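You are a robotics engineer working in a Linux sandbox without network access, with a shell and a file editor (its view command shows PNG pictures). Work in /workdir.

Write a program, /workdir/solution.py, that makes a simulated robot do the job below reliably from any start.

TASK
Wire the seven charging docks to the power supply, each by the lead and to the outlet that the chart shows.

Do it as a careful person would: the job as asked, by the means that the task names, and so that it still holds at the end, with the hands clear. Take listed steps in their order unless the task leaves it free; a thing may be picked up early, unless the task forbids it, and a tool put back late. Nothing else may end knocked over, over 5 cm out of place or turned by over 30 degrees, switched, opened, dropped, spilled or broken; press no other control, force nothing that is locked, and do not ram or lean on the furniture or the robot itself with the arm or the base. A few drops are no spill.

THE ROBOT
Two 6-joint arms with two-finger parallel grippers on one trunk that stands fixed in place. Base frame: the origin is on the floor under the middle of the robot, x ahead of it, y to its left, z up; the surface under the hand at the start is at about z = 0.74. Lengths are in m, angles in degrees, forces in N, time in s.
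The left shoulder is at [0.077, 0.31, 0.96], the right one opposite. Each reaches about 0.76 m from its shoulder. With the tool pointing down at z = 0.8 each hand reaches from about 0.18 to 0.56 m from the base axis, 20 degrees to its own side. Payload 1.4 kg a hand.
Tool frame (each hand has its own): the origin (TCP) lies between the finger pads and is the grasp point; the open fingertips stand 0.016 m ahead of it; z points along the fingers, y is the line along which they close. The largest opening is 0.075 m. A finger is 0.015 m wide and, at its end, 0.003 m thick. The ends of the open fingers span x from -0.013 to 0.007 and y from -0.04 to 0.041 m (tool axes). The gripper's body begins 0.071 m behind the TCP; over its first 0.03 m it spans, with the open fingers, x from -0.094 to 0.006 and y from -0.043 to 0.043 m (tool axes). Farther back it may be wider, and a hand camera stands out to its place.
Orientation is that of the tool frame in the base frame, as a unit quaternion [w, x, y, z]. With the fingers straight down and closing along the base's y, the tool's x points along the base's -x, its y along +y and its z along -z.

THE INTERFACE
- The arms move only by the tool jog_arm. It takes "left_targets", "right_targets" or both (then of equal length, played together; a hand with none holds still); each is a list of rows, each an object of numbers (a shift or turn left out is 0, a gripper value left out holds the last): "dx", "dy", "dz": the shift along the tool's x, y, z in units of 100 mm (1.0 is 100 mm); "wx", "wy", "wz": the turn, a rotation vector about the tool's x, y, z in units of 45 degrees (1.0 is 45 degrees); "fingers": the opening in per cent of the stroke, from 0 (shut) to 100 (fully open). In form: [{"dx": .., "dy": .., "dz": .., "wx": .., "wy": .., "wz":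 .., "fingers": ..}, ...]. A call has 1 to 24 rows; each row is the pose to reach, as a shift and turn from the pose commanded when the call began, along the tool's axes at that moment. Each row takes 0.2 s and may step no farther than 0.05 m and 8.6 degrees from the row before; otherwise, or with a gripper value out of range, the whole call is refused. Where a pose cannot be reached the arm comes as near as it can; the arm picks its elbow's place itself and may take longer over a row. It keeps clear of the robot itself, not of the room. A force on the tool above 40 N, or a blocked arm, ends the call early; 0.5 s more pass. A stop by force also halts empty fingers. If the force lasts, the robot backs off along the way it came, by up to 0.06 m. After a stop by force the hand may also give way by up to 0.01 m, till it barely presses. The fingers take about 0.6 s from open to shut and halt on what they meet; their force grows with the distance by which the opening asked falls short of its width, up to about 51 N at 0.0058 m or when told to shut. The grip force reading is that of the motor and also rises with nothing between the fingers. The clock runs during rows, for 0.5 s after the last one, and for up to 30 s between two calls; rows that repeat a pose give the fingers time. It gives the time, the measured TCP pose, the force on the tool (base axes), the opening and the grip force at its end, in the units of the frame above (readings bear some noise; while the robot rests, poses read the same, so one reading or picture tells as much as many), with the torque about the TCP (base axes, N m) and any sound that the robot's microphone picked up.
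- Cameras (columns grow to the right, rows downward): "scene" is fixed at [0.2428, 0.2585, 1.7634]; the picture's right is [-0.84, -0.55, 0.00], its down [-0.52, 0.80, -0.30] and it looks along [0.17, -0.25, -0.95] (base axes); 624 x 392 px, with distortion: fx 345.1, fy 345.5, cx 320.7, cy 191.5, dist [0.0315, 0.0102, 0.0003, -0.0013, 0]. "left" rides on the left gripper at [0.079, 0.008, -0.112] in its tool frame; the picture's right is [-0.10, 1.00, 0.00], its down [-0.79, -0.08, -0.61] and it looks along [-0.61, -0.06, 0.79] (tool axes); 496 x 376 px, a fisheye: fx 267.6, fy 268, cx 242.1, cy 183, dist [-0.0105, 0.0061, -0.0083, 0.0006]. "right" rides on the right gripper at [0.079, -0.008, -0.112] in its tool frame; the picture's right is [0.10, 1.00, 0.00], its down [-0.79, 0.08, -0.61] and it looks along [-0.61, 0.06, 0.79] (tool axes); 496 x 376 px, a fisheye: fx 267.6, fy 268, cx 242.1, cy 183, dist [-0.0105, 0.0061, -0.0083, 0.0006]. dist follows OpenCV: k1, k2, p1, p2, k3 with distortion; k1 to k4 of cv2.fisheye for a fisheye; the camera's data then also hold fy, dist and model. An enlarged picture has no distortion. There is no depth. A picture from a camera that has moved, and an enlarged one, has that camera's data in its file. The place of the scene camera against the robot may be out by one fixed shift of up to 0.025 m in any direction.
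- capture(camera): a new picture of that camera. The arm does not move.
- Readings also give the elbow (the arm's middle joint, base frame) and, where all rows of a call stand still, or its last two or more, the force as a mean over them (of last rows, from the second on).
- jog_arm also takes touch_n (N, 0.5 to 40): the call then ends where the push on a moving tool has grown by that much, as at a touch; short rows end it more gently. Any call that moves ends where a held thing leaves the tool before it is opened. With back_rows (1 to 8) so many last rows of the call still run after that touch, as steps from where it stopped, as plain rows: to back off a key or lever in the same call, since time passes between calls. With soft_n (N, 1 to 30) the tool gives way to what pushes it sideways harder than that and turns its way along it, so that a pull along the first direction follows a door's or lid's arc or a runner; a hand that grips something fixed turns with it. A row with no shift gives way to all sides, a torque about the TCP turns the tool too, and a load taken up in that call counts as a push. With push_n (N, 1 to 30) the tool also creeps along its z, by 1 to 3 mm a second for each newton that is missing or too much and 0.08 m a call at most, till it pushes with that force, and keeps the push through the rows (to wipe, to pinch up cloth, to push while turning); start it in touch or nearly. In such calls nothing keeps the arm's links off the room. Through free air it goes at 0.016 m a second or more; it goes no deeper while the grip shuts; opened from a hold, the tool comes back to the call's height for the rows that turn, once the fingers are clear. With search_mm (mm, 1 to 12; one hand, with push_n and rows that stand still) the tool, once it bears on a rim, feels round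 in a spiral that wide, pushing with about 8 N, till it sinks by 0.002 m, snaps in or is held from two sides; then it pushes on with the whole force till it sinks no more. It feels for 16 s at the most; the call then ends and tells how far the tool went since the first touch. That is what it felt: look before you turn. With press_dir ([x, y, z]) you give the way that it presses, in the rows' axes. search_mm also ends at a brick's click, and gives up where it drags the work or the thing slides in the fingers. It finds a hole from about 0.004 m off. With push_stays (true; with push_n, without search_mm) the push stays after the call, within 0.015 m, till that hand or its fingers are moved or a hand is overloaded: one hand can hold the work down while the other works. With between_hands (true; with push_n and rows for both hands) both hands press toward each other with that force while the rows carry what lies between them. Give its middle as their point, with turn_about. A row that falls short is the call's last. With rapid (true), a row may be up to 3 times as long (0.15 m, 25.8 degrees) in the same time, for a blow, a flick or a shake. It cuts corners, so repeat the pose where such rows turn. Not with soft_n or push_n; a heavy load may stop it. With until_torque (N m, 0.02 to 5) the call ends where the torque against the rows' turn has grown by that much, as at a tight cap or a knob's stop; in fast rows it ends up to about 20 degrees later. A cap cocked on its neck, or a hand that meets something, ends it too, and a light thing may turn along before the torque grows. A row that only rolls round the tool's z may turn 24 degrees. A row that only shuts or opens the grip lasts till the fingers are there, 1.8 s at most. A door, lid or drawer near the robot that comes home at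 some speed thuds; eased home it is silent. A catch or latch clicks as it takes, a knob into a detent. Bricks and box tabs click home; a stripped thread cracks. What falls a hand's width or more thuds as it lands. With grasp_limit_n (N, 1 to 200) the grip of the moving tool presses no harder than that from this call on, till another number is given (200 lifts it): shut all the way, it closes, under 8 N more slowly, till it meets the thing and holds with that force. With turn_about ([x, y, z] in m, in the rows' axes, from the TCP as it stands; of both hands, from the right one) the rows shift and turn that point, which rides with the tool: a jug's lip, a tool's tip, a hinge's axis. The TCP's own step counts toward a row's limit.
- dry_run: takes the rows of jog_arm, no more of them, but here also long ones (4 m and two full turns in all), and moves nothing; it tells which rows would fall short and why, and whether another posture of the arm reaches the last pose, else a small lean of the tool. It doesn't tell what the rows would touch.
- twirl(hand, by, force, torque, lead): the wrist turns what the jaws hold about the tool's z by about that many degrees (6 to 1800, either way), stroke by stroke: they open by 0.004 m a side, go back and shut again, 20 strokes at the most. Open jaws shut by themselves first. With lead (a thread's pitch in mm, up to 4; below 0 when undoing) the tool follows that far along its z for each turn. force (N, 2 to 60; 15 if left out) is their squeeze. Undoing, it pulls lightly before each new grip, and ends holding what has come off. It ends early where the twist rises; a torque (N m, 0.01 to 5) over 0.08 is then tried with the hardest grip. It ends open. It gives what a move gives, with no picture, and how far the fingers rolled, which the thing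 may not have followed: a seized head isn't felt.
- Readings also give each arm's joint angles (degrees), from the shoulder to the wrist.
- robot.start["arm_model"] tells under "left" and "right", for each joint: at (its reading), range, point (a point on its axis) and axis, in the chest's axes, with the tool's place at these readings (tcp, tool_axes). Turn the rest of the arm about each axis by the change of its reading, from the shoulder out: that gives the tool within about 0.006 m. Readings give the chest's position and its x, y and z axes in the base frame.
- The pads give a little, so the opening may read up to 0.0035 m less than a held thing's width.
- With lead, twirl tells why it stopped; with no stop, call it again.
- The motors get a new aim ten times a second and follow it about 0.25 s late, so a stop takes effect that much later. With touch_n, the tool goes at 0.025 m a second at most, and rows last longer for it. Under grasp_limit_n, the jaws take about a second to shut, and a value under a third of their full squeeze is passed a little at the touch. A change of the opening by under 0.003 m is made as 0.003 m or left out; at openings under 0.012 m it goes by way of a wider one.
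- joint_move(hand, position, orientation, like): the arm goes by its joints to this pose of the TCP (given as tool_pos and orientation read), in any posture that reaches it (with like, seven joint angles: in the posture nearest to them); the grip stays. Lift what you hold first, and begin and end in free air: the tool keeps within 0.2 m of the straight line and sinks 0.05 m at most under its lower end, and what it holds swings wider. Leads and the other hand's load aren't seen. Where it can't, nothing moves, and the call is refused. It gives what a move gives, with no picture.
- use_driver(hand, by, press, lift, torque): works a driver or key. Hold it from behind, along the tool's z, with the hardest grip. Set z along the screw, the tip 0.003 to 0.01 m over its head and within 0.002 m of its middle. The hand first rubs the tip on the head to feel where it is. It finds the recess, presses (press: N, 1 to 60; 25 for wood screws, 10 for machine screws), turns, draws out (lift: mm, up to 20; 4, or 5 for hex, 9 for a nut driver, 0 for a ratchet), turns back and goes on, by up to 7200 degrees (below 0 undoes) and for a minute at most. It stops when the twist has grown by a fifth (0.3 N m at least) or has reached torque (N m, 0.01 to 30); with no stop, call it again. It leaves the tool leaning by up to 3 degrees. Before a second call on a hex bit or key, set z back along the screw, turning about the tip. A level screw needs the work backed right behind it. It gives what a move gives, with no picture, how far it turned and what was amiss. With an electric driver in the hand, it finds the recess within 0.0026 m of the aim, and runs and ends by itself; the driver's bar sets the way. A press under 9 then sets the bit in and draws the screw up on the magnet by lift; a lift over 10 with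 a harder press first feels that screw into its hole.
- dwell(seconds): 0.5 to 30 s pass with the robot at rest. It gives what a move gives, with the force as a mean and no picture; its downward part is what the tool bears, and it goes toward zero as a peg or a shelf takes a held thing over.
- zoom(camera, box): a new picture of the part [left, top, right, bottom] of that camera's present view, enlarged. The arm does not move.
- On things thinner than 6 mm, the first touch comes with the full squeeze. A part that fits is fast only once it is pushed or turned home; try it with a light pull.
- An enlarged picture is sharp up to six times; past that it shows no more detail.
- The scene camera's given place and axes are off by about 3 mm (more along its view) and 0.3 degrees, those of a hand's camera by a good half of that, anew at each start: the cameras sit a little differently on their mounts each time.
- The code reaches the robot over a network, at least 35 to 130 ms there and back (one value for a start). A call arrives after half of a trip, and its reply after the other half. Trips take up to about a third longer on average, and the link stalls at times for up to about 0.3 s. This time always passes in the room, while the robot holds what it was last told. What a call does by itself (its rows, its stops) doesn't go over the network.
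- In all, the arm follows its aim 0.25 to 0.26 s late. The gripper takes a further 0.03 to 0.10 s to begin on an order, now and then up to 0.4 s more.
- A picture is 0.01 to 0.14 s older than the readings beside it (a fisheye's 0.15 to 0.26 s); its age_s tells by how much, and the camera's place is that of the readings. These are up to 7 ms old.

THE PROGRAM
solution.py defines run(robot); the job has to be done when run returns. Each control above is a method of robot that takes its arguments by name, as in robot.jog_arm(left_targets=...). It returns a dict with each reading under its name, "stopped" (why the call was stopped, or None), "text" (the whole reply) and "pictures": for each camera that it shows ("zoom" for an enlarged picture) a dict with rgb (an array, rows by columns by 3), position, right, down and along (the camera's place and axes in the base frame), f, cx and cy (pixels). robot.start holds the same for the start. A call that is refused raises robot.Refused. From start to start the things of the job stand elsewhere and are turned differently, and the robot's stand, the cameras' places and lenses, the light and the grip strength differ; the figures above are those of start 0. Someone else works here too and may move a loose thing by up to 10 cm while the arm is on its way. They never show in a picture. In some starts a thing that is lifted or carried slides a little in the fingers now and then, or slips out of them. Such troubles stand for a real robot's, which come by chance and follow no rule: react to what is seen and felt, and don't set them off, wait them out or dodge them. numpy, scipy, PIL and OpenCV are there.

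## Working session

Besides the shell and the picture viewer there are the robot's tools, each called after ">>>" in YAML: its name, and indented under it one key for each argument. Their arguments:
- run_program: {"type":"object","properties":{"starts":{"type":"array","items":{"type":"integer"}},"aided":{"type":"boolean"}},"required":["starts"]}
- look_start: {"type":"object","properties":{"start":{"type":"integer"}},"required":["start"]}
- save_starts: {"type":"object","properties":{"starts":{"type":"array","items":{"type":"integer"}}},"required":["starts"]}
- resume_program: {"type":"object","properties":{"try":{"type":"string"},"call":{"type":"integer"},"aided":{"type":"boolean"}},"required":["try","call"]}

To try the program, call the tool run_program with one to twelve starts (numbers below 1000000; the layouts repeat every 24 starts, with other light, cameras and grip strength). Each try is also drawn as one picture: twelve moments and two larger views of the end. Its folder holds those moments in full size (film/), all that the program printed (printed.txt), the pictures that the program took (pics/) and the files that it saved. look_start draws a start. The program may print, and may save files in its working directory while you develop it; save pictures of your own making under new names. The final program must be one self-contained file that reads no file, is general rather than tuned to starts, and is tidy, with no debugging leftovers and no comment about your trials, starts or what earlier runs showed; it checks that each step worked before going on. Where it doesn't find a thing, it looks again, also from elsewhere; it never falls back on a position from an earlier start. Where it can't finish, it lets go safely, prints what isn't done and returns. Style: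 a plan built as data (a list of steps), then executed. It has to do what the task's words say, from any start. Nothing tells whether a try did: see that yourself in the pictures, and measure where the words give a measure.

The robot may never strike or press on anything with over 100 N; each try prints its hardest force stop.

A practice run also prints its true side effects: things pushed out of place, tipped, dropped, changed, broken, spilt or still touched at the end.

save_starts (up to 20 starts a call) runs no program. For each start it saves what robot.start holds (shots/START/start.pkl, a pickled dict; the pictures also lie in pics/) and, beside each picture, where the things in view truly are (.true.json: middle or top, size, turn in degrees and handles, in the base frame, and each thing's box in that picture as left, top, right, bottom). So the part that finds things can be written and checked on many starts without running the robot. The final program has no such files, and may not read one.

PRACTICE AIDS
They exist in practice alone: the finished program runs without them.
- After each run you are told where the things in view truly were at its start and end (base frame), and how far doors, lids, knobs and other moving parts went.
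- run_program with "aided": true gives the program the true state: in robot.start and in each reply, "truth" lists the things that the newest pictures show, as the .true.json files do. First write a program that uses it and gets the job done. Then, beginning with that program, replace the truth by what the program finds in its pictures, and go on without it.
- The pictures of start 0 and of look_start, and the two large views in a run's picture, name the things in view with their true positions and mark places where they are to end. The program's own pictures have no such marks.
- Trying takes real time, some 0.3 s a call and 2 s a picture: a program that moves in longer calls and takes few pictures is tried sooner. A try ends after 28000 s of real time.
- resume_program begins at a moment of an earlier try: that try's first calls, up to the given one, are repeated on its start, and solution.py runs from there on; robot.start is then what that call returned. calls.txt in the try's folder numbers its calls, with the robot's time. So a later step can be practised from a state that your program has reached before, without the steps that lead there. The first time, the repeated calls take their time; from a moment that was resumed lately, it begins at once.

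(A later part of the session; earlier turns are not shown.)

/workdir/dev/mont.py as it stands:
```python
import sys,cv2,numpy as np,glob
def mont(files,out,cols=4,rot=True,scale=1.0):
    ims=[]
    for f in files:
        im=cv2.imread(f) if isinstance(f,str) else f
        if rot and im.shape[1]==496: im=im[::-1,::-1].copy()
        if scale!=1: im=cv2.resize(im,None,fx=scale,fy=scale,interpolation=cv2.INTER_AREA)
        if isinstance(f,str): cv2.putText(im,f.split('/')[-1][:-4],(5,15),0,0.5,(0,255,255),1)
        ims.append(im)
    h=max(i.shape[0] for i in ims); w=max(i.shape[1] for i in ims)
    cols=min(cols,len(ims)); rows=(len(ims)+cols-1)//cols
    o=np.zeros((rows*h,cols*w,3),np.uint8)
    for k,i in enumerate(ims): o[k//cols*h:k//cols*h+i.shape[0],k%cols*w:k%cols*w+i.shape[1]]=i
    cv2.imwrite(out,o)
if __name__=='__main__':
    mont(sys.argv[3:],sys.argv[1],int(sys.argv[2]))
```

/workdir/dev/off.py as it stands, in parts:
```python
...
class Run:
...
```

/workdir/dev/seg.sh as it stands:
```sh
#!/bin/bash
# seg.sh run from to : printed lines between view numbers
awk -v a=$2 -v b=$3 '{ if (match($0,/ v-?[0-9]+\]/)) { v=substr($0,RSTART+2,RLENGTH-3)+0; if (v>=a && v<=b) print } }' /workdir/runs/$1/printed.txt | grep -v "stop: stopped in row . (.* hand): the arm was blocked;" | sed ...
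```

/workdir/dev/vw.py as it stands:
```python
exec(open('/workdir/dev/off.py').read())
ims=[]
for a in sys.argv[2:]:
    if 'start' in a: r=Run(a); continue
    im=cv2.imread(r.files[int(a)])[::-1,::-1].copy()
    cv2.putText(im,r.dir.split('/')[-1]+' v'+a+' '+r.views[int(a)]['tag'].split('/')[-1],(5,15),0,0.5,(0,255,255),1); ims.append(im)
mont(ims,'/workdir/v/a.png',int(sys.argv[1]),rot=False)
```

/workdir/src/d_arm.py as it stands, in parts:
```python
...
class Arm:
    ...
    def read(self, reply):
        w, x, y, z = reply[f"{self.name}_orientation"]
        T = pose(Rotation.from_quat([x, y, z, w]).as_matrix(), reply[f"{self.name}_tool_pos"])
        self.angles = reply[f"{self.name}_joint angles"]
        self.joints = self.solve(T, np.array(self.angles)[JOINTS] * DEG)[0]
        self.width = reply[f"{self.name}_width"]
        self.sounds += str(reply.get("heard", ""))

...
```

View /workdir/v/a.png

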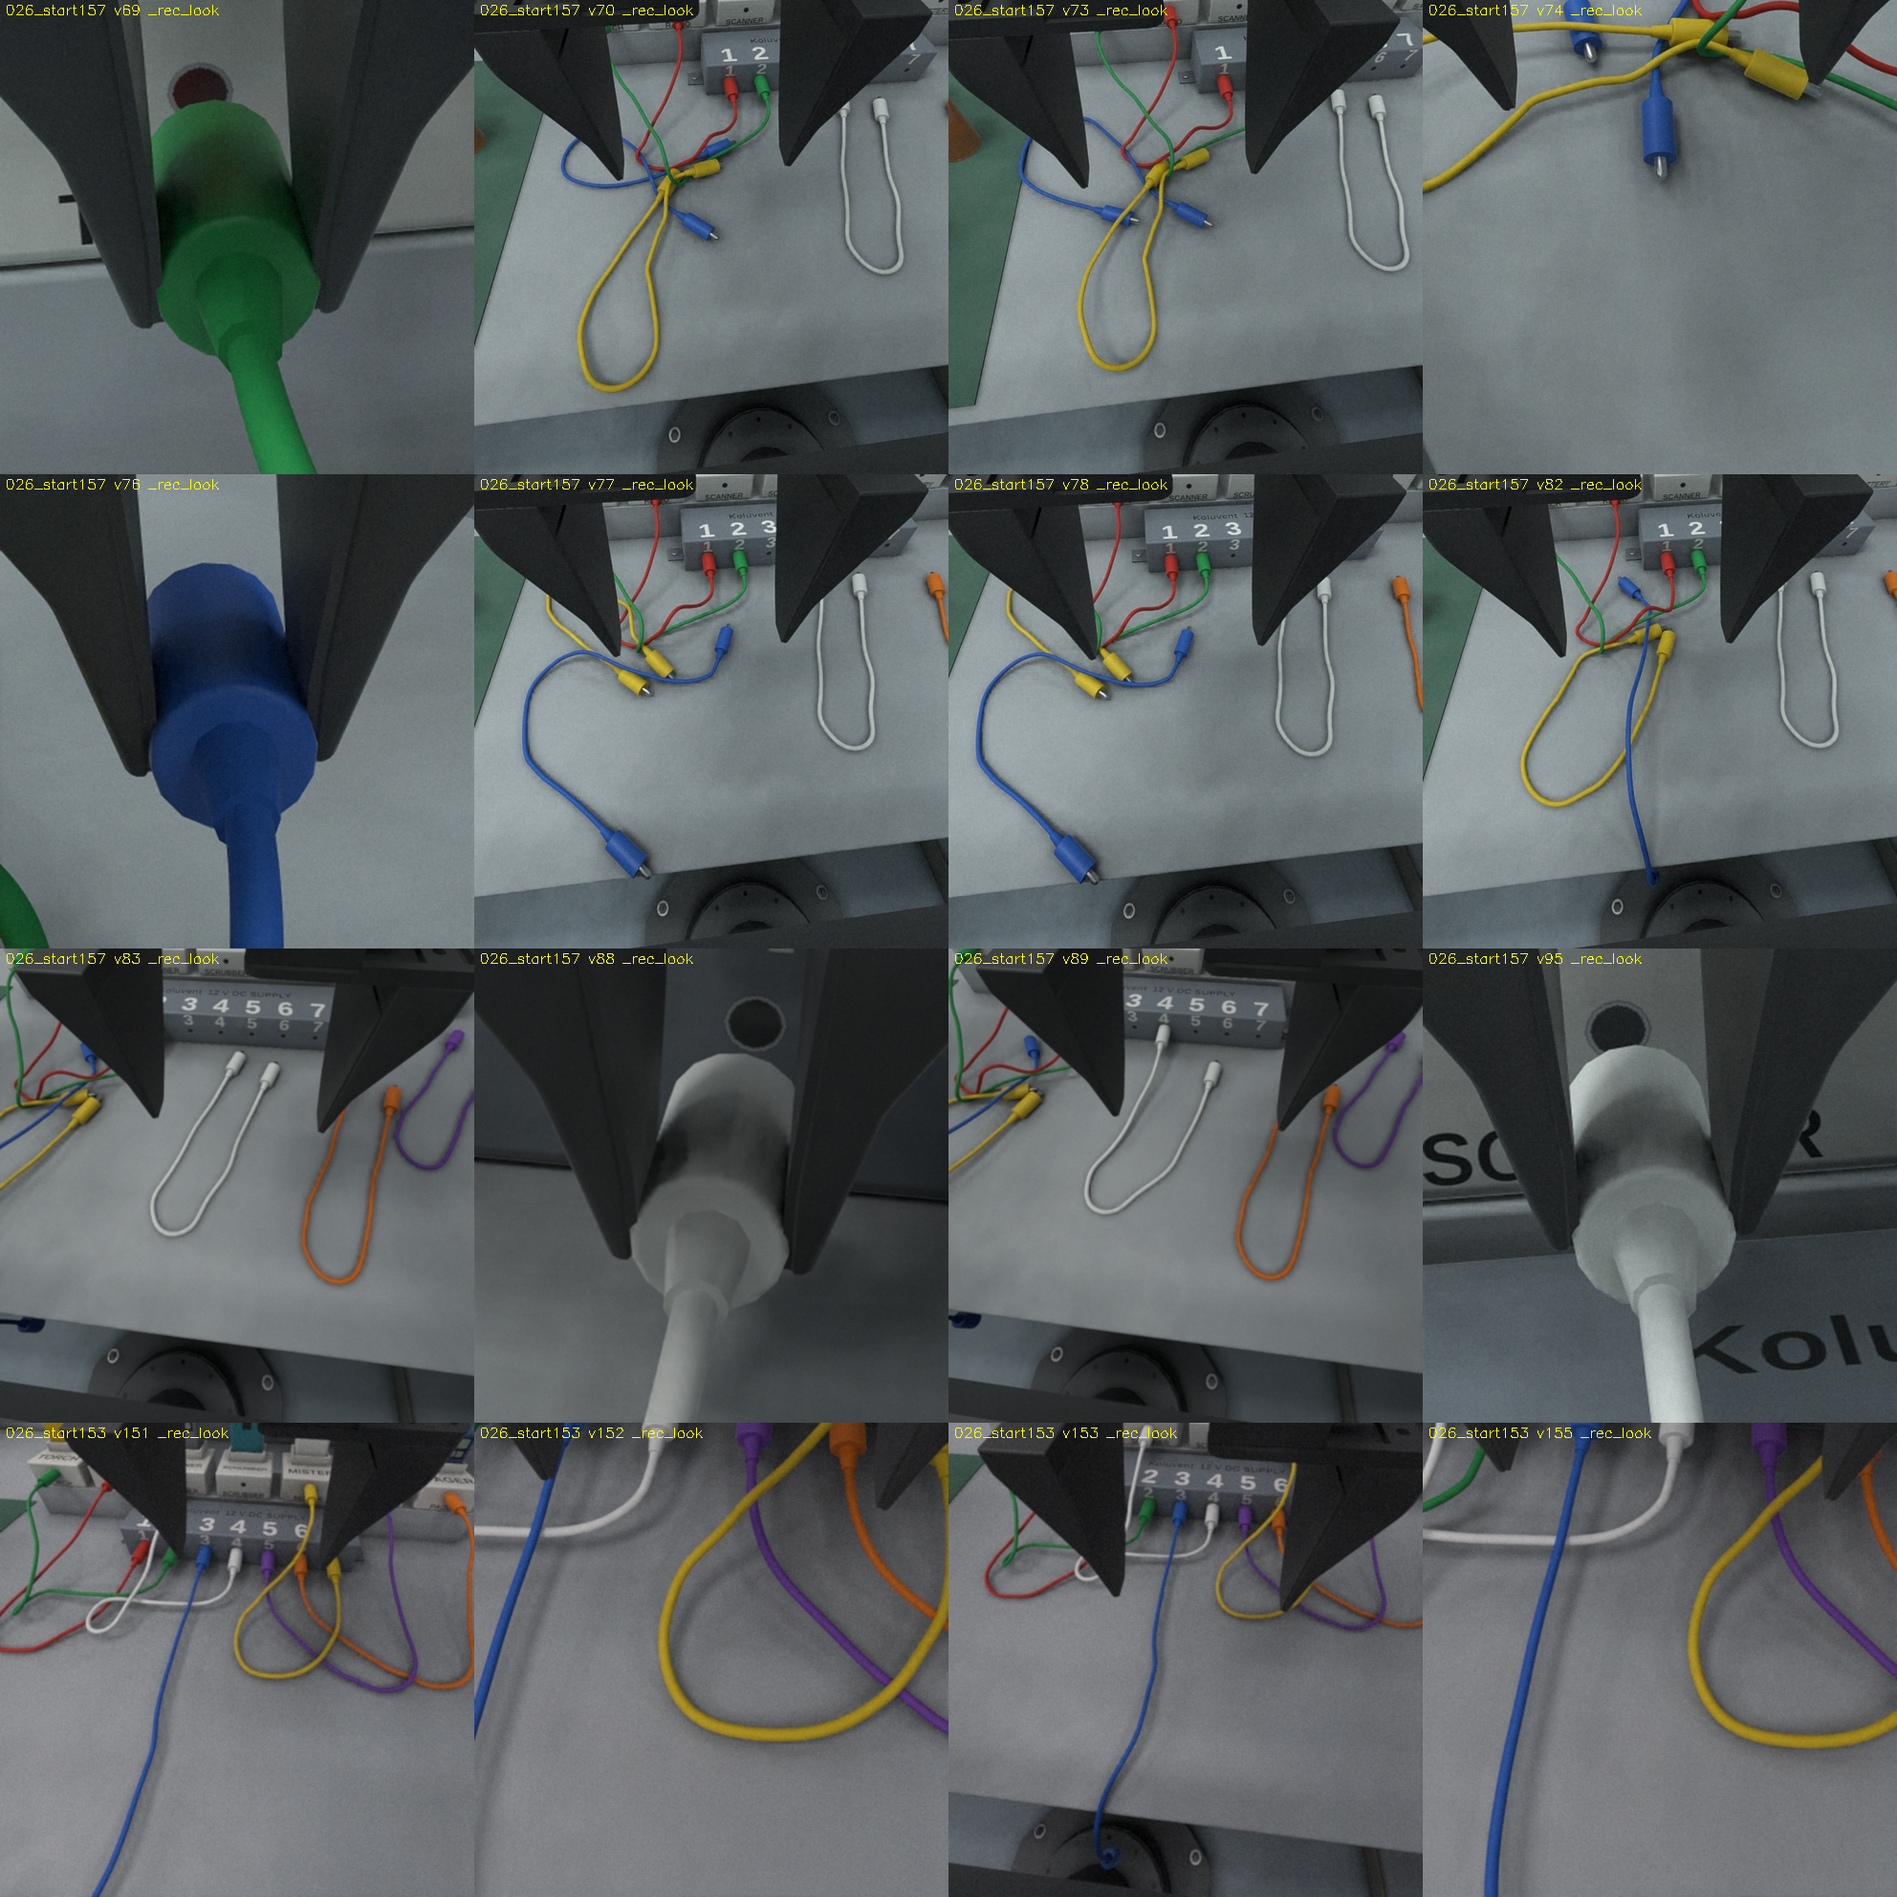

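```bash
cd /workdir; cat > dev/t67.py <<'E'
import re,glob,sys
for run in sys.argv[1:]:
  for d in sorted(glob.glob('/workdir/runs/%s_*'%run)):
    L=open(d+'/printed.txt').read().split('\n'); colour=None
    for i,l in enumerate(L):
        m=re.search(r"survey \w+ -?\d+ (\w+)\(",l)
        if m: colour=m.group(1)
        if 'draw out' in l:
            nxt=next((x for x in L[i:] if re.search(r"survey \w+ -?\d+ %s\("%colour,x)),'')
            step=next(x for x in L[i::-1] if '=====' in x)
            print(d[-12:],step.split('=====')[1][:22],l.split('draw out')[1],'->',re.findall(r"\((\S+ \S+) \S+ (h\S+)",nxt))
E
python3 dev/t67.py 020 021 022 023; grep -n "landing\|draw_out" src_old23/g_job.py; sed -n '/def draw_out/,/^def withdraw/p' src_old23/f_hand.py
```

```text
/020_start63  connect ('outlet 5',)  [-120. -210.] -> [('-96.4 -273.2', 'h-47.4')]
/020_start65  connect ('outlet 3',)  [-120.  -30.] -> [('-144.8 -12.7', 'h-28.3')]
/020_start67  connect ('outlet 5',)  [-120. -210.] -> [('-30.5 -257.4', 'h-33.9')]
/020_start67  connect ('outlet 3',)  [-120.  -30.] -> [('-75.8 169.6', 'h50.7')]
/020_start68  connect ('outlet 5',)  [-120. -210.] -> [('-122.9 -244.4', 'h-49.8')]
/020_start71  connect ('outlet 5',)  [-120. -210.] -> [('-165.5 -204.5', 'h-91.8')]
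/021_start50  move_back ('purple',)  [-145.  -160.4] -> [('-142.0 -130.5', 'h0.4'), ('-197.6 -302.1', 'h-52.1')]
/021_start54  move_back ('purple',)  [-145.   -220.93] -> [('-89.9 -179.9', 'h-9.2'), ('-137.9 -262.3', 'h-4.6')]
/021_start55  connect ('outlet 3',)  [-120.  -30.] -> [('-94.1 -66.7', 'h-66.1'), ('-79.9 25.0', 'h43.5')]
/021_start91  move_back ('blue',)  [-145.     44.23] -> [('-164.4 82.2', 'h-143.1'), ('-116.1 124.5', 'h-70.5')]
/021_start91  connect ('outlet 5',)  [-120. -210.] -> [('-47.1 -276.5', 'h-43.3')]
/021_start91  connect ('outlet 3',)  [-120.  -30.] -> [('-65.8 80.5', 'h-83.0')]
/022_start61  connect ('outlet 1',)  [-120.  210.] -> [('-100.8 218.8', 'h-6.4')]
/022_start61  connect ('outlet 5',)  [-120. -210.] -> [('-112.8 -251.8', 'h-39.7')]
/022_start61  connect ('outlet 7',)  [-120.  -60.] -> [('-110.9 -58.7', 'h-22.3'), ('-50.5 -27.6', 'h-36.8')]
/022_start87  connect ('outlet 5',)  [-120. -210.] -> [('-137.1 -224.3', 'h-55.1')]
023_start127  connect ('outlet 3',)  [-120.  -30.] -> [('-139.9 -31.2', 'h-161.4')]
023_start130  connect ('outlet 5',)  [-120. -210.] -> [('-144.4 -197.2', 'h-32.7')]
023_start133  connect ('outlet 1',)  [-120.  210.] -> [('-126.6 214.0', 'h26.6')]
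023_start133  connect ('outlet 5',)  [-120. -210.] -> [('-90.2 -267.6', 'h-38.9')]
023_start134  connect ('outlet 7',)  [-120.  -60.] -> [('-67.7 -107.5', 'h-130.4'), ('-28.1 -14.7', 'h5.8')]
023_start139  connect ('outlet 5',)  [-120. -210.] -> [('-44.7 -265.4', 'h-38.9')]
205:    def take(self, colour, plugs, toward, landing, socket=None):
208:        A lead that lies under a wired one, or out at the side, is drawn out to landing.
242:            say("draw out", landing * 1000)
243:            self.lying[colour] = [plug_pose(*landing, TABLE + RADIUS, 0)]
244:            draw_out(arm, colour, landing, toward[1])
291:        landing = np.array([-120 * MM, np.clip(SOCKETS[mate][1] + np.sign(span) * 30 * MM, -220 * MM, 220 * MM)])
293:            grip = self.take(colour, self.find(colour, mouth[1]), mouth, landing, socket)
def draw_out(arm, colour, landing, toward):
    """Lifts a lead by the held plug till it hangs clear of the others, and lays it on top of them.

    The plug is tipped up as it rises, so that what lies on it slides off. The other plug comes
    down near landing, and the hand ends beside that, on the side of toward.
    """
    x, y = min(arm.tool[0, 3], -80 * MM), np.clip(arm.tool[1, 3], -330 * MM, 330 * MM)
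    back, side = landing
    offset = np.copysign(max(abs(toward - side) / 2, 60 * MM), toward - side)
    up = [aloft(arm, x, y, z * MM, (75, 60, 45, 90)) for z in (130, 250, 360, 460)]
    down = [aloft(arm, back + ahead * MM, side, z * MM) for ahead, z in ((30, 460), (30, 370), (-50, 260))]
    haul(arm, colour, *up, *down, aloft(arm, -110 * MM, side + offset, 130 * MM))


def withdraw(arm):
```

```bash
cd /workdir; (dev/seg.sh 026_start166 115 116; echo; dev/seg.sh 026_start146 142 142;  echo; dev/seg.sh 026_start161 147 151; echo; dev/seg.sh 026_start149 76 80;  ) | grep -v "hover\|crossing" | cut -c1-150 | awk '/haul/{h=h"\n"$0; n++; last2=last1; last1=$0; next} {if(n){print last2; print last1}; n=0; last1="";last2=""; print}' | head -90
```

```text
[c554 v115] down 1.0 [-0.46 1.21 1. ]
[c555 v115] grip 0.0134
[c557 v116] held (14.4 -0.1 -11.0 h0.6 p0.2) 1.0 heel [-11.6 0.17 -5.79] expected [-9.63 0. -5.03] w 0.0134
[c557 v116] fit True draped False
[c557 v116] draw out [-150. -60.]
[c558 v116] stop: out of reach, approached as far as the arm can: row 4 (row 4: the arm would meet the robot's body; short by 0.005 m and 3.0 degrees)
[c558 v116] TROUBLE the right arm was stopped on its way
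[c558 v116] settle refused it found no way there; nothing moved
[c563 v116] ===== wire ('yellow', 'outlet 7', 'mister dock')
[c563 v116] ===== connect ('outlet 7',)

[c855 v142] survey right -30 blue(-291.6 62.4 -20.8 h123.4 p0.2)
[c856 v142] stop: out of reach, approached as far as the arm can: row 11 (row 11: the arm would meet the robot's body; short by 0.006 m and 2.0 degree
[c856 v142] TROUBLE the right arm was stopped on its way
[c856 v142] ===== wire ('blue', 'outlet 3', 'scrubber dock')
[c856 v142] ===== connect ('scrubber dock',)

[c820 v147] TROUBLE no hand can get at the yellow plug
[c820 v147] ===== wire ('yellow', 'outlet 7', 'mister dock')
[c820 v147] ===== connect ('mister dock',)
[c822 v148] survey right -63 yellow(-280.4 -69.2 -19.4 h109.0 p-0.0)
[c824 v149] TROUBLE no hand can get at the yellow plug
[c824 v149] ===== wire ('yellow', 'outlet 7', 'mister dock')
[c824 v149] ===== connect ('mister dock',)
[c826 v150] survey right -65 yellow(-279.7 -68.7 -19.4 h108.8 p-0.3)
[c828 v151] choice tug right 0.33 (-278.7 -66.3 -19.9 h108.3 p0.6) 1 place (-248.2 -145.0 -22.7 h115.3 p0.0) hold (7.3 0.0 -9.9 h0.0 p10.0)
[c828 v151] tug yellow (-155.0 -100.0 -17.5 h90.0 p0.0)
[c829 v151] stop: out of reach, approached as far as the arm can: row 4 (row 4: the arm would meet the robot's body; short by 0.003 m and 4.0 degrees)
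[c829 v151] TROUBLE the right arm was stopped on its way
[c832 v151] ===== wire ('yellow', 'outlet 7', 'mister dock')
[c832 v151] start over outlet 7

[c341 v76] choice insert right 0.00 (-92.8 -154.5 -19.4 h-85.6 p-1.2) 2 place (-92.8 -154.5 -19.4 h-85.6 p-1.2) hold (11.0 0.0 -11.0 h0.0 p0.0)
[c344 v77] TROUBLE the right arm does not reach there
[c344 v77] ===== wire ('orange', 'outlet 6', 'pager dock')
[c344 v77] ===== connect ('outlet 6',)
[c346 v78] survey right -157 orange(-143.2 -159.6 -18.4 h-88.3 p-0.7) orange(-94.2 -155.9 -18.7 h-83.7 p-1.0)
[c348 v79] choice insert right 0.01 (-93.7 -154.3 -19.9 h-85.2 p-1.7) 2 place (-93.7 -154.3 -19.9 h-85.2 p-1.7) hold (14.0 0.0 -11.0 h0.0 p0.0)
[c351 v80] TROUBLE the right arm does not reach there
[c352 v80] ===== wire ('orange', 'outlet 6', 'pager dock')
[c352 v80] ===== connect ('outlet 6',)
```

```bash
cd /workdir; dev/seg.sh 026_start145 204 227 260 | grep -v "push" | cut -c1-260 | head -50; grep haul runs/026_start145/printed.txt | awk '{for(i=1;i<=NF;i++) if($i=="strain" && $(i+1)>2.2) print}' | cut -c1-120; python3 dev/vw.py 4 026_start145 202 208 209 211 219 226 227 228
```

```text
[c1242 v205] shortfalls {'battery dock': [0.0, -0.1], 'mister dock': [0.1, -0.1], 'outlet 1': [1.5, 2.0], 'outlet 2': [2.4, 3.1], 'outlet 3': [0.1, 0.0], 'outlet 4': [1.4, 1.5], 'outlet 5': [-0.0, -0.2], 'outlet 6': [-0.1, 0.1], 'outlet 7': [0.1, 0.0], 'pager 
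[c1242 v205] ===== reseat ('outlet 1', np.float64(0.0014820344101226582))
[c1250 v207] hover (-13.6 122.0 -0.4 h-2.1 p0.2) 1.00 (-17.6 122.1 2.5 h-2.0 p-2.6) 1.00 (-18.0 122.2 10.8 h0.1 p1.8) 0.17
[c1254 v207] down 0.0 [0.67 0.06 0.02]
[c1255 v207] grip 0.0133
[c1264 v207] ===== reseat ('outlet 2', np.float64(0.0024144552063542282))
[c1271 v209] hover (-14.3 81.0 -0.6 h-0.6 p1.2) 1.00 (-18.6 81.1 2.5 h-0.7 p-1.9) 0.96 (-18.2 80.9 10.7 h0.4 p0.1) 0.28
[c1274 v209] down 10.5 [ 2.35 -4.83 9.78]
[c1275 v209] grip 0.0
[c1275 v209] TROUBLE the fingers missed the green plug
[c1279 v209] ===== reseat ('outlet 2', np.float64(0.0024144552063542282))
[c1286 v211] hover (-14.9 81.4 -0.6 h-1.3 p1.8) 1.00 (-19.4 81.5 2.4 h-1.3 p-1.3) 0.93 (-17.6 81.6 10.7 h0.2 p0.2) 0.19
[c1290 v211] down 9.5 [ 1.94 -4.3 8.85]
[c1291 v211] grip 0.0
[c1291 v211] TROUBLE the fingers missed the green plug
[c1295 v211] ===== reseat ('outlet 4', np.float64(0.0014198844233479432))
[c1304 v213] hover (-14.7 -0.0 -0.4 h-1.3 p1.3) 1.00 (-18.7 -0.2 2.4 h-1.0 p-1.6) 0.98 (-18.6 0.1 10.9 h1.5 p0.5) 0.39
[c1307 v213] down 5.8 [6.78 3.04 3.07]
[c1308 v213] grip 0.0136
[c1329 v217] shortfalls {'battery dock': [0.0, -0.1], 'mister dock': [-0.0, -0.1], 'outlet 1': [0.0, 0.1], 'outlet 2': [2.9, 3.2], 'outlet 3': [-0.1, -0.1], 'outlet 4': [0.1, 0.2], 'outlet 5': [-0.2, -0.2], 'outlet 6': [-0.2, 0.1], 'outlet 7': [0.1, 0.0], 'pag
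[c1329 v217] ===== reseat ('outlet 2', np.float64(0.0029335216460219873))
[c1337 v219] hover (-14.2 81.4 -0.2 h-0.9 p1.8) 1.00 (-18.3 81.5 2.8 h-0.8 p-1.3) 0.96 (-18.2 80.8 11.1 h-1.4 p0.7) 0.26
[c1340 v219] down 9.3 [ 2.99 -3.29 9.13]
[c1341 v219] grip 0.0
[c1341 v219] TROUBLE the fingers missed the green plug
[c1345 v219] ===== reseat ('outlet 2', np.float64(0.0029335216460219873))
[c1352 v221] hover (-14.8 81.1 -0.8 h-0.9 p2.0) 0.89 (-20.1 81.3 2.9 h-0.7 p-1.7) 0.72 (-20.2 80.0 11.2 h-2.2 p0.1) 0.28
[c1355 v221] down 8.2 [ 1.66 -4.46 8.24]
[c1356 v221] grip 0.0
[c1356 v221] TROUBLE the fingers missed the green plug
[c1369 v225] shortfalls {'battery dock': [-0.1, -0.1], 'mister dock': [0.0, -0.1], 'outlet 1': [0.0, 0.2], 'outlet 2': [3.3, 3.5], 'outlet 3': [-0.1, -0.1], 'outlet 4': [0.1, 0.2], 'outlet 5': [-0.2, -0.1], 'outlet 6': [-0.3, 0.0], 'outlet 7': [0.1, 0.0], 'pag
[c1369 v225] ===== reseat ('outlet 2', np.float64(0.0033161813723747227))
[c1377 v227] hover (-15.9 81.6 -0.1 h-1.0 p1.3) 0.83 (-22.1 80.6 3.8 h-2.8 p-0.5) 0.24 (-18.6 79.0 11.9 h-3.4 p0.2) 0.31
[c1382 v227] down 2.6 [-1.22 -2.34 0.11]
[c1383 v227] grip 0.0133
```

View /workdir/v/a.png

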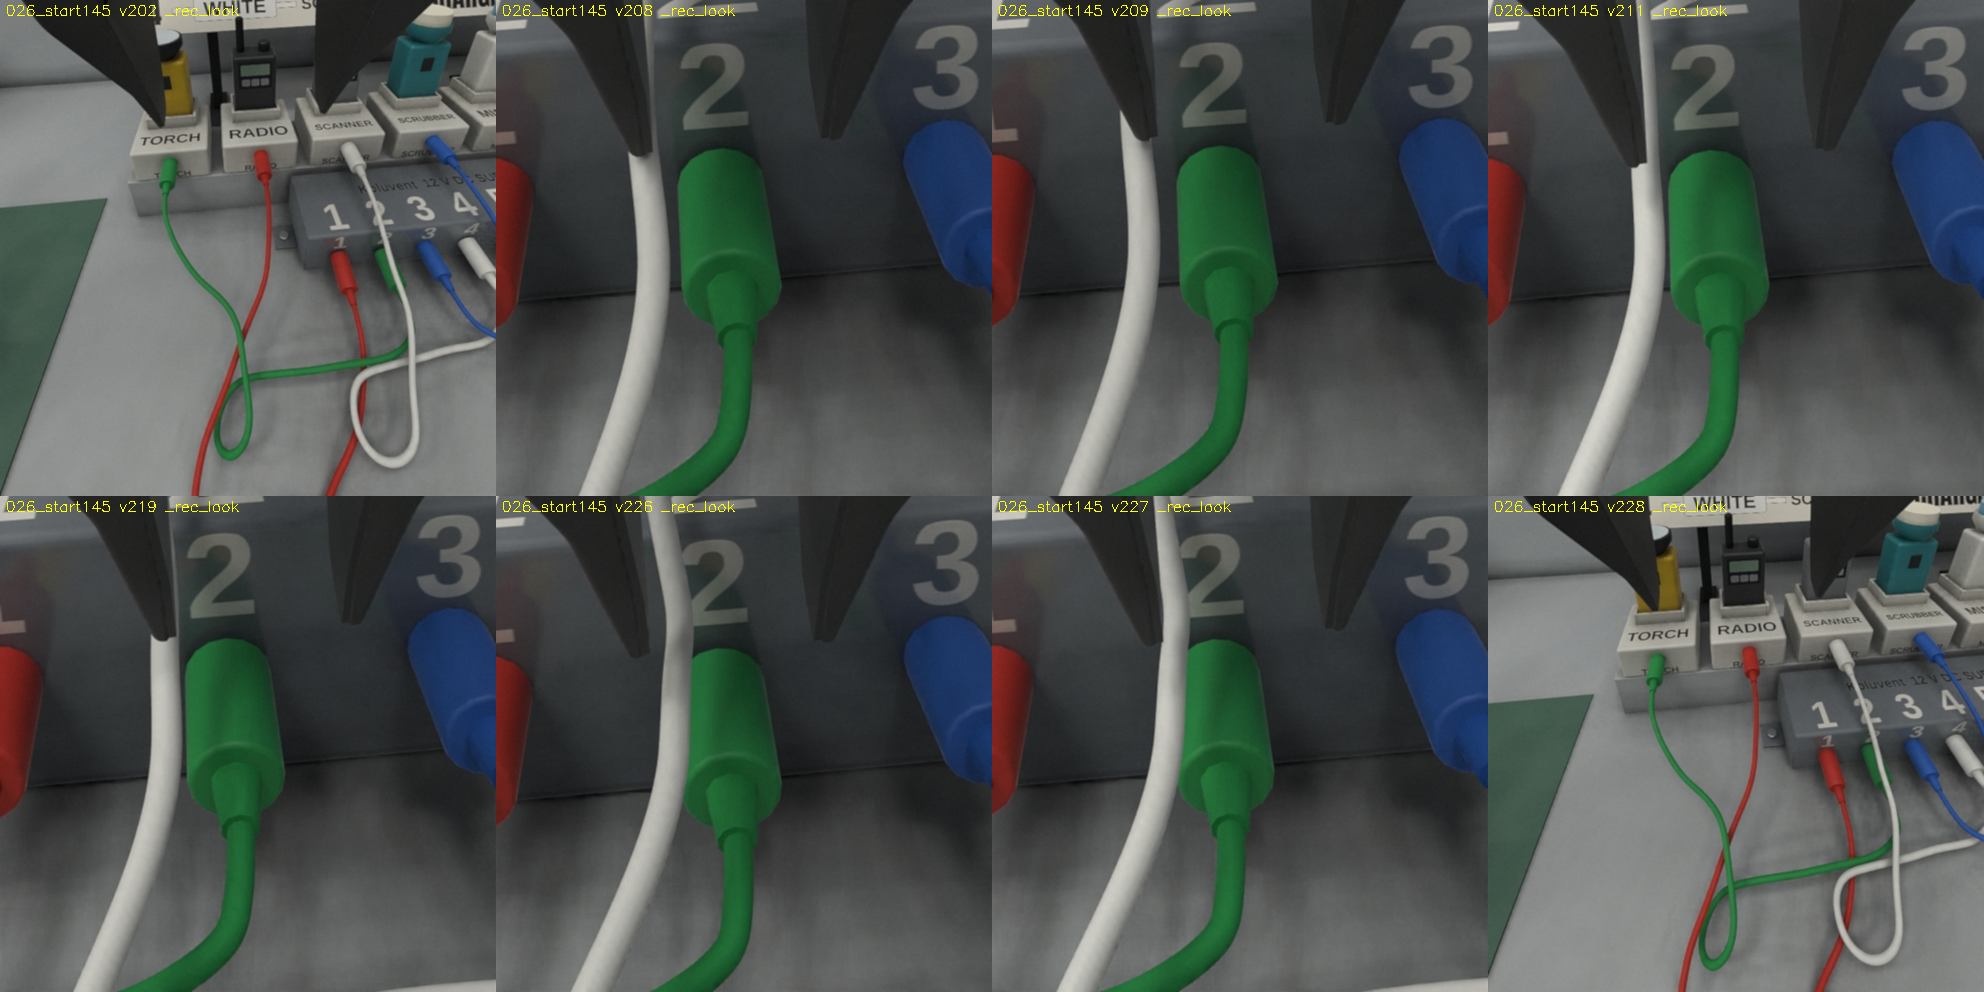

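```bash
cd /workdir; grep -B3 "snap" runs/026_start145/printed.txt | grep "push\|poke" | sed 's/  */ /g' | head -30 | cut -c1-110; python3 - <<'E'
exec(open('/workdir/dev/off.py').read())
r=Run('026_start145')
import re
k=0
for i,c in enumerate(r.calls):
    if 'snap' in str(c[2].get('heard','')) and k<5:
        k+=1
        h='left' if 'left_targets' in c[1] else 'right'
        for j in range(i-1,i+4):
            d=r.calls[j][2]
            if h+'_tool_pos' in d: print(j,r.calls[j][0],np.array(d[h+'_tool_pos'])*1000,d[h+'_width'],d[h+'_wrist_force'],d.get('heard'),(d['stopped'] or '')[:40])
        print()
E
```

```text
[c170 v42] push (4, 4) [ 6.25 -0.97 1.14] 0.0133 
[c171 v42] push (8, 11, 11) [ 9.29 -2.59 2.84] 0.0133 
[c172 v42] push (11, 15, 18, 20, 20) [15.49 -0.11 1.63] 0.0133 snap
[c206 v48] push (4, 4) [7.3 0. 1.34] 0.0136 
[c207 v48] push (8, 11, 11) [11.69 1.23 2.45] 0.0136 
[c208 v48] push (11, 15, 18, 20, 20) [17. 2.3 3.55] 0.0136 
[c209 v48] push (12, 18, 23, 26, 26) [23.07 3.32 4.55] 0.0136 snap
[c242 v56] push (4, 4) [ 6.2 -1.03 1.16] 0.0133 
[c243 v56] push (8, 11, 11) [10.24 -2.47 2.86] 0.0133 
[c244 v56] push (11, 15, 18, 20, 20) [15.22 -0.27 2.13] 0.0133 snap
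[c370 v78] push (4, 4) [5.02 0.45 2.18] 0.0133 
[c371 v78] push (8, 11, 11) [10.03 0.67 3.53] 0.0133 
[c372 v78] push (11, 15, 18, 20, 20) [12.95 0.45 2.79] 0.0131 snap
[c439 v89] push (4, 4) [ 4.25 -0.91 0.42] 0.0133 
[c440 v89] push (8, 11, 11) [ 9.08 -1.8 1.4 ] 0.0133 
[c441 v89] push (11, 15, 18, 20, 20) [13.04 -0.63 0.87] 0.0133 snap
[c476 v95] poke [ 3.68 -0.46 0.05]
[c477 v95] push (4, 4) [ 5.83 -1.12 1.26] 0.0133 
[c478 v95] push (8, 11, 11) [10.62 -2.46 2.31] 0.0133 
[c479 v95] push (11, 15, 18, 20, 20) [17.79 -4.45 4.18] 0.0133 snap
[c557 v110] push (4, 4) [5.44 0.02 1.35] 0.0133 
[c558 v110] push (8, 11, 11) [ 8.46 -0.4 3.04] 0.0133 
[c559 v110] push (11, 15, 18, 20, 20) [13.32 -0.25 2.01] 0.0133 snap
[c588 v116] push (4, 4) [5.91 1.18 0.8 ] 0.0133 
[c589 v116] push (8, 11, 11) [9.68 2.37 2.28] 0.0133 
[c590 v116] push (11, 15, 18, 20, 20) [15.15 0.71 1.27] 0.0133 snap
[c625 v122] push (11, 15, 18, 20, 20) [10.97 -0.55 1.72] 0.0133 
[c627 v122] push (12, 18, 23, 26, 26) [16.09 -0.51 3.03] 0.0133 snap
[c660 v128] push (4, 4) [5.01 0.6 1.19] 0.0133 
[c661 v128] push (8, 11, 11) [10.58 1.34 2.51] 0.0133 
170 jog_arm [468.5 -43.9 784.5] 0.0133 [-11.0, -0.2, -2.5] None 
171 jog_arm [474.6 -41.9 783.2] 0.0133 [-0.4, 1.4, -0.4] snap stopped in row 5 (right hand): the arm w
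172 joint_move [472.7 -41.2 782.1] 0.0133 [-2.0, -1.1, -0.3] None 
173 jog_arm [472.7 -41.2 782.1] 0.0223 [-1.3, -1.1, 0.3] None 
174 jog_arm [462.5 -43.7 815.7] 0.0223 [-0.7, -1.4, -4.2] None 

207 jog_arm [549.8  16.2 833.4] 0.0136 [-24.2, 4.3, -2.8] None 
208 jog_arm [555.8  17.2 834. ] 0.0136 [-36.6, 9.4, -4.8] snap 
209 jog_arm [548.7  14.5 831. ] 0.0136 [-10.0, 5.8, -2.9] None 
210 jog_arm [548.1  13.8 830.8] 0.0214 [0.2, -0.4, -1.0] None 
211 jog_arm [537.5  14.4 860.7] 0.0214 [-0.2, 1.5, -4.0] None 

242 jog_arm [471.9 -84.7 784. ] 0.0133 [-16.3, -2.1, -2.0] None 
243 jog_arm [476.7 -82.8 783.1] 0.0133 [1.3, 1.7, 0.0] snap stopped in row 5 (right hand): the arm w
244 joint_move [474.8 -82.2 782.3] 0.0133 [0.6, 0.8, -0.2] None 
245 jog_arm [474.8 -82.2 782.3] 0.0223 [1.5, 0.6, 0.4] None 
246 jog_arm [465.8 -82.7 817.7] 0.0223 [0.3, -1.2, -3.8] None 

370 jog_arm [549.2 104.8 835.3] 0.0133 [-20.4, 5.1, -2.4] None 
371 jog_arm [552.  104.6 834.2] 0.0131 [-0.6, -0.2, 0.4] snap stopped in row 5 (left hand): the arm wa
372 joint_move [551.  103.6 833.8] 0.0131 [1.4, -1.0, 1.5] None 
373 jog_arm [550.9 103.6 833.8] 0.0223 [4.0, -2.0, -0.1] None 
374 jog_arm [543.4 104.4 869.8] 0.0223 [-0.6, 0.9, -3.7] None 

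439 jog_arm [ 468.8 -166.7  783.8] 0.0133 [-16.6, -2.2, -0.1] None 
440 jog_arm [ 472.6 -165.8  783.1] 0.0133 [0.0, 1.1, 0.2] snap stopped in row 5 (right hand): the arm w
441 joint_move [ 471.2 -165.1  782.1] 0.0133 [1.2, 0.5, -0.6] None 
442 jog_arm [ 471.1 -165.   782.1] 0.0223 [2.6, 1.8, 0.6] None 
443 jog_arm [ 461.  -165.6  813.5] 0.0223 [-0.2, -0.6, -4.2] None 
```

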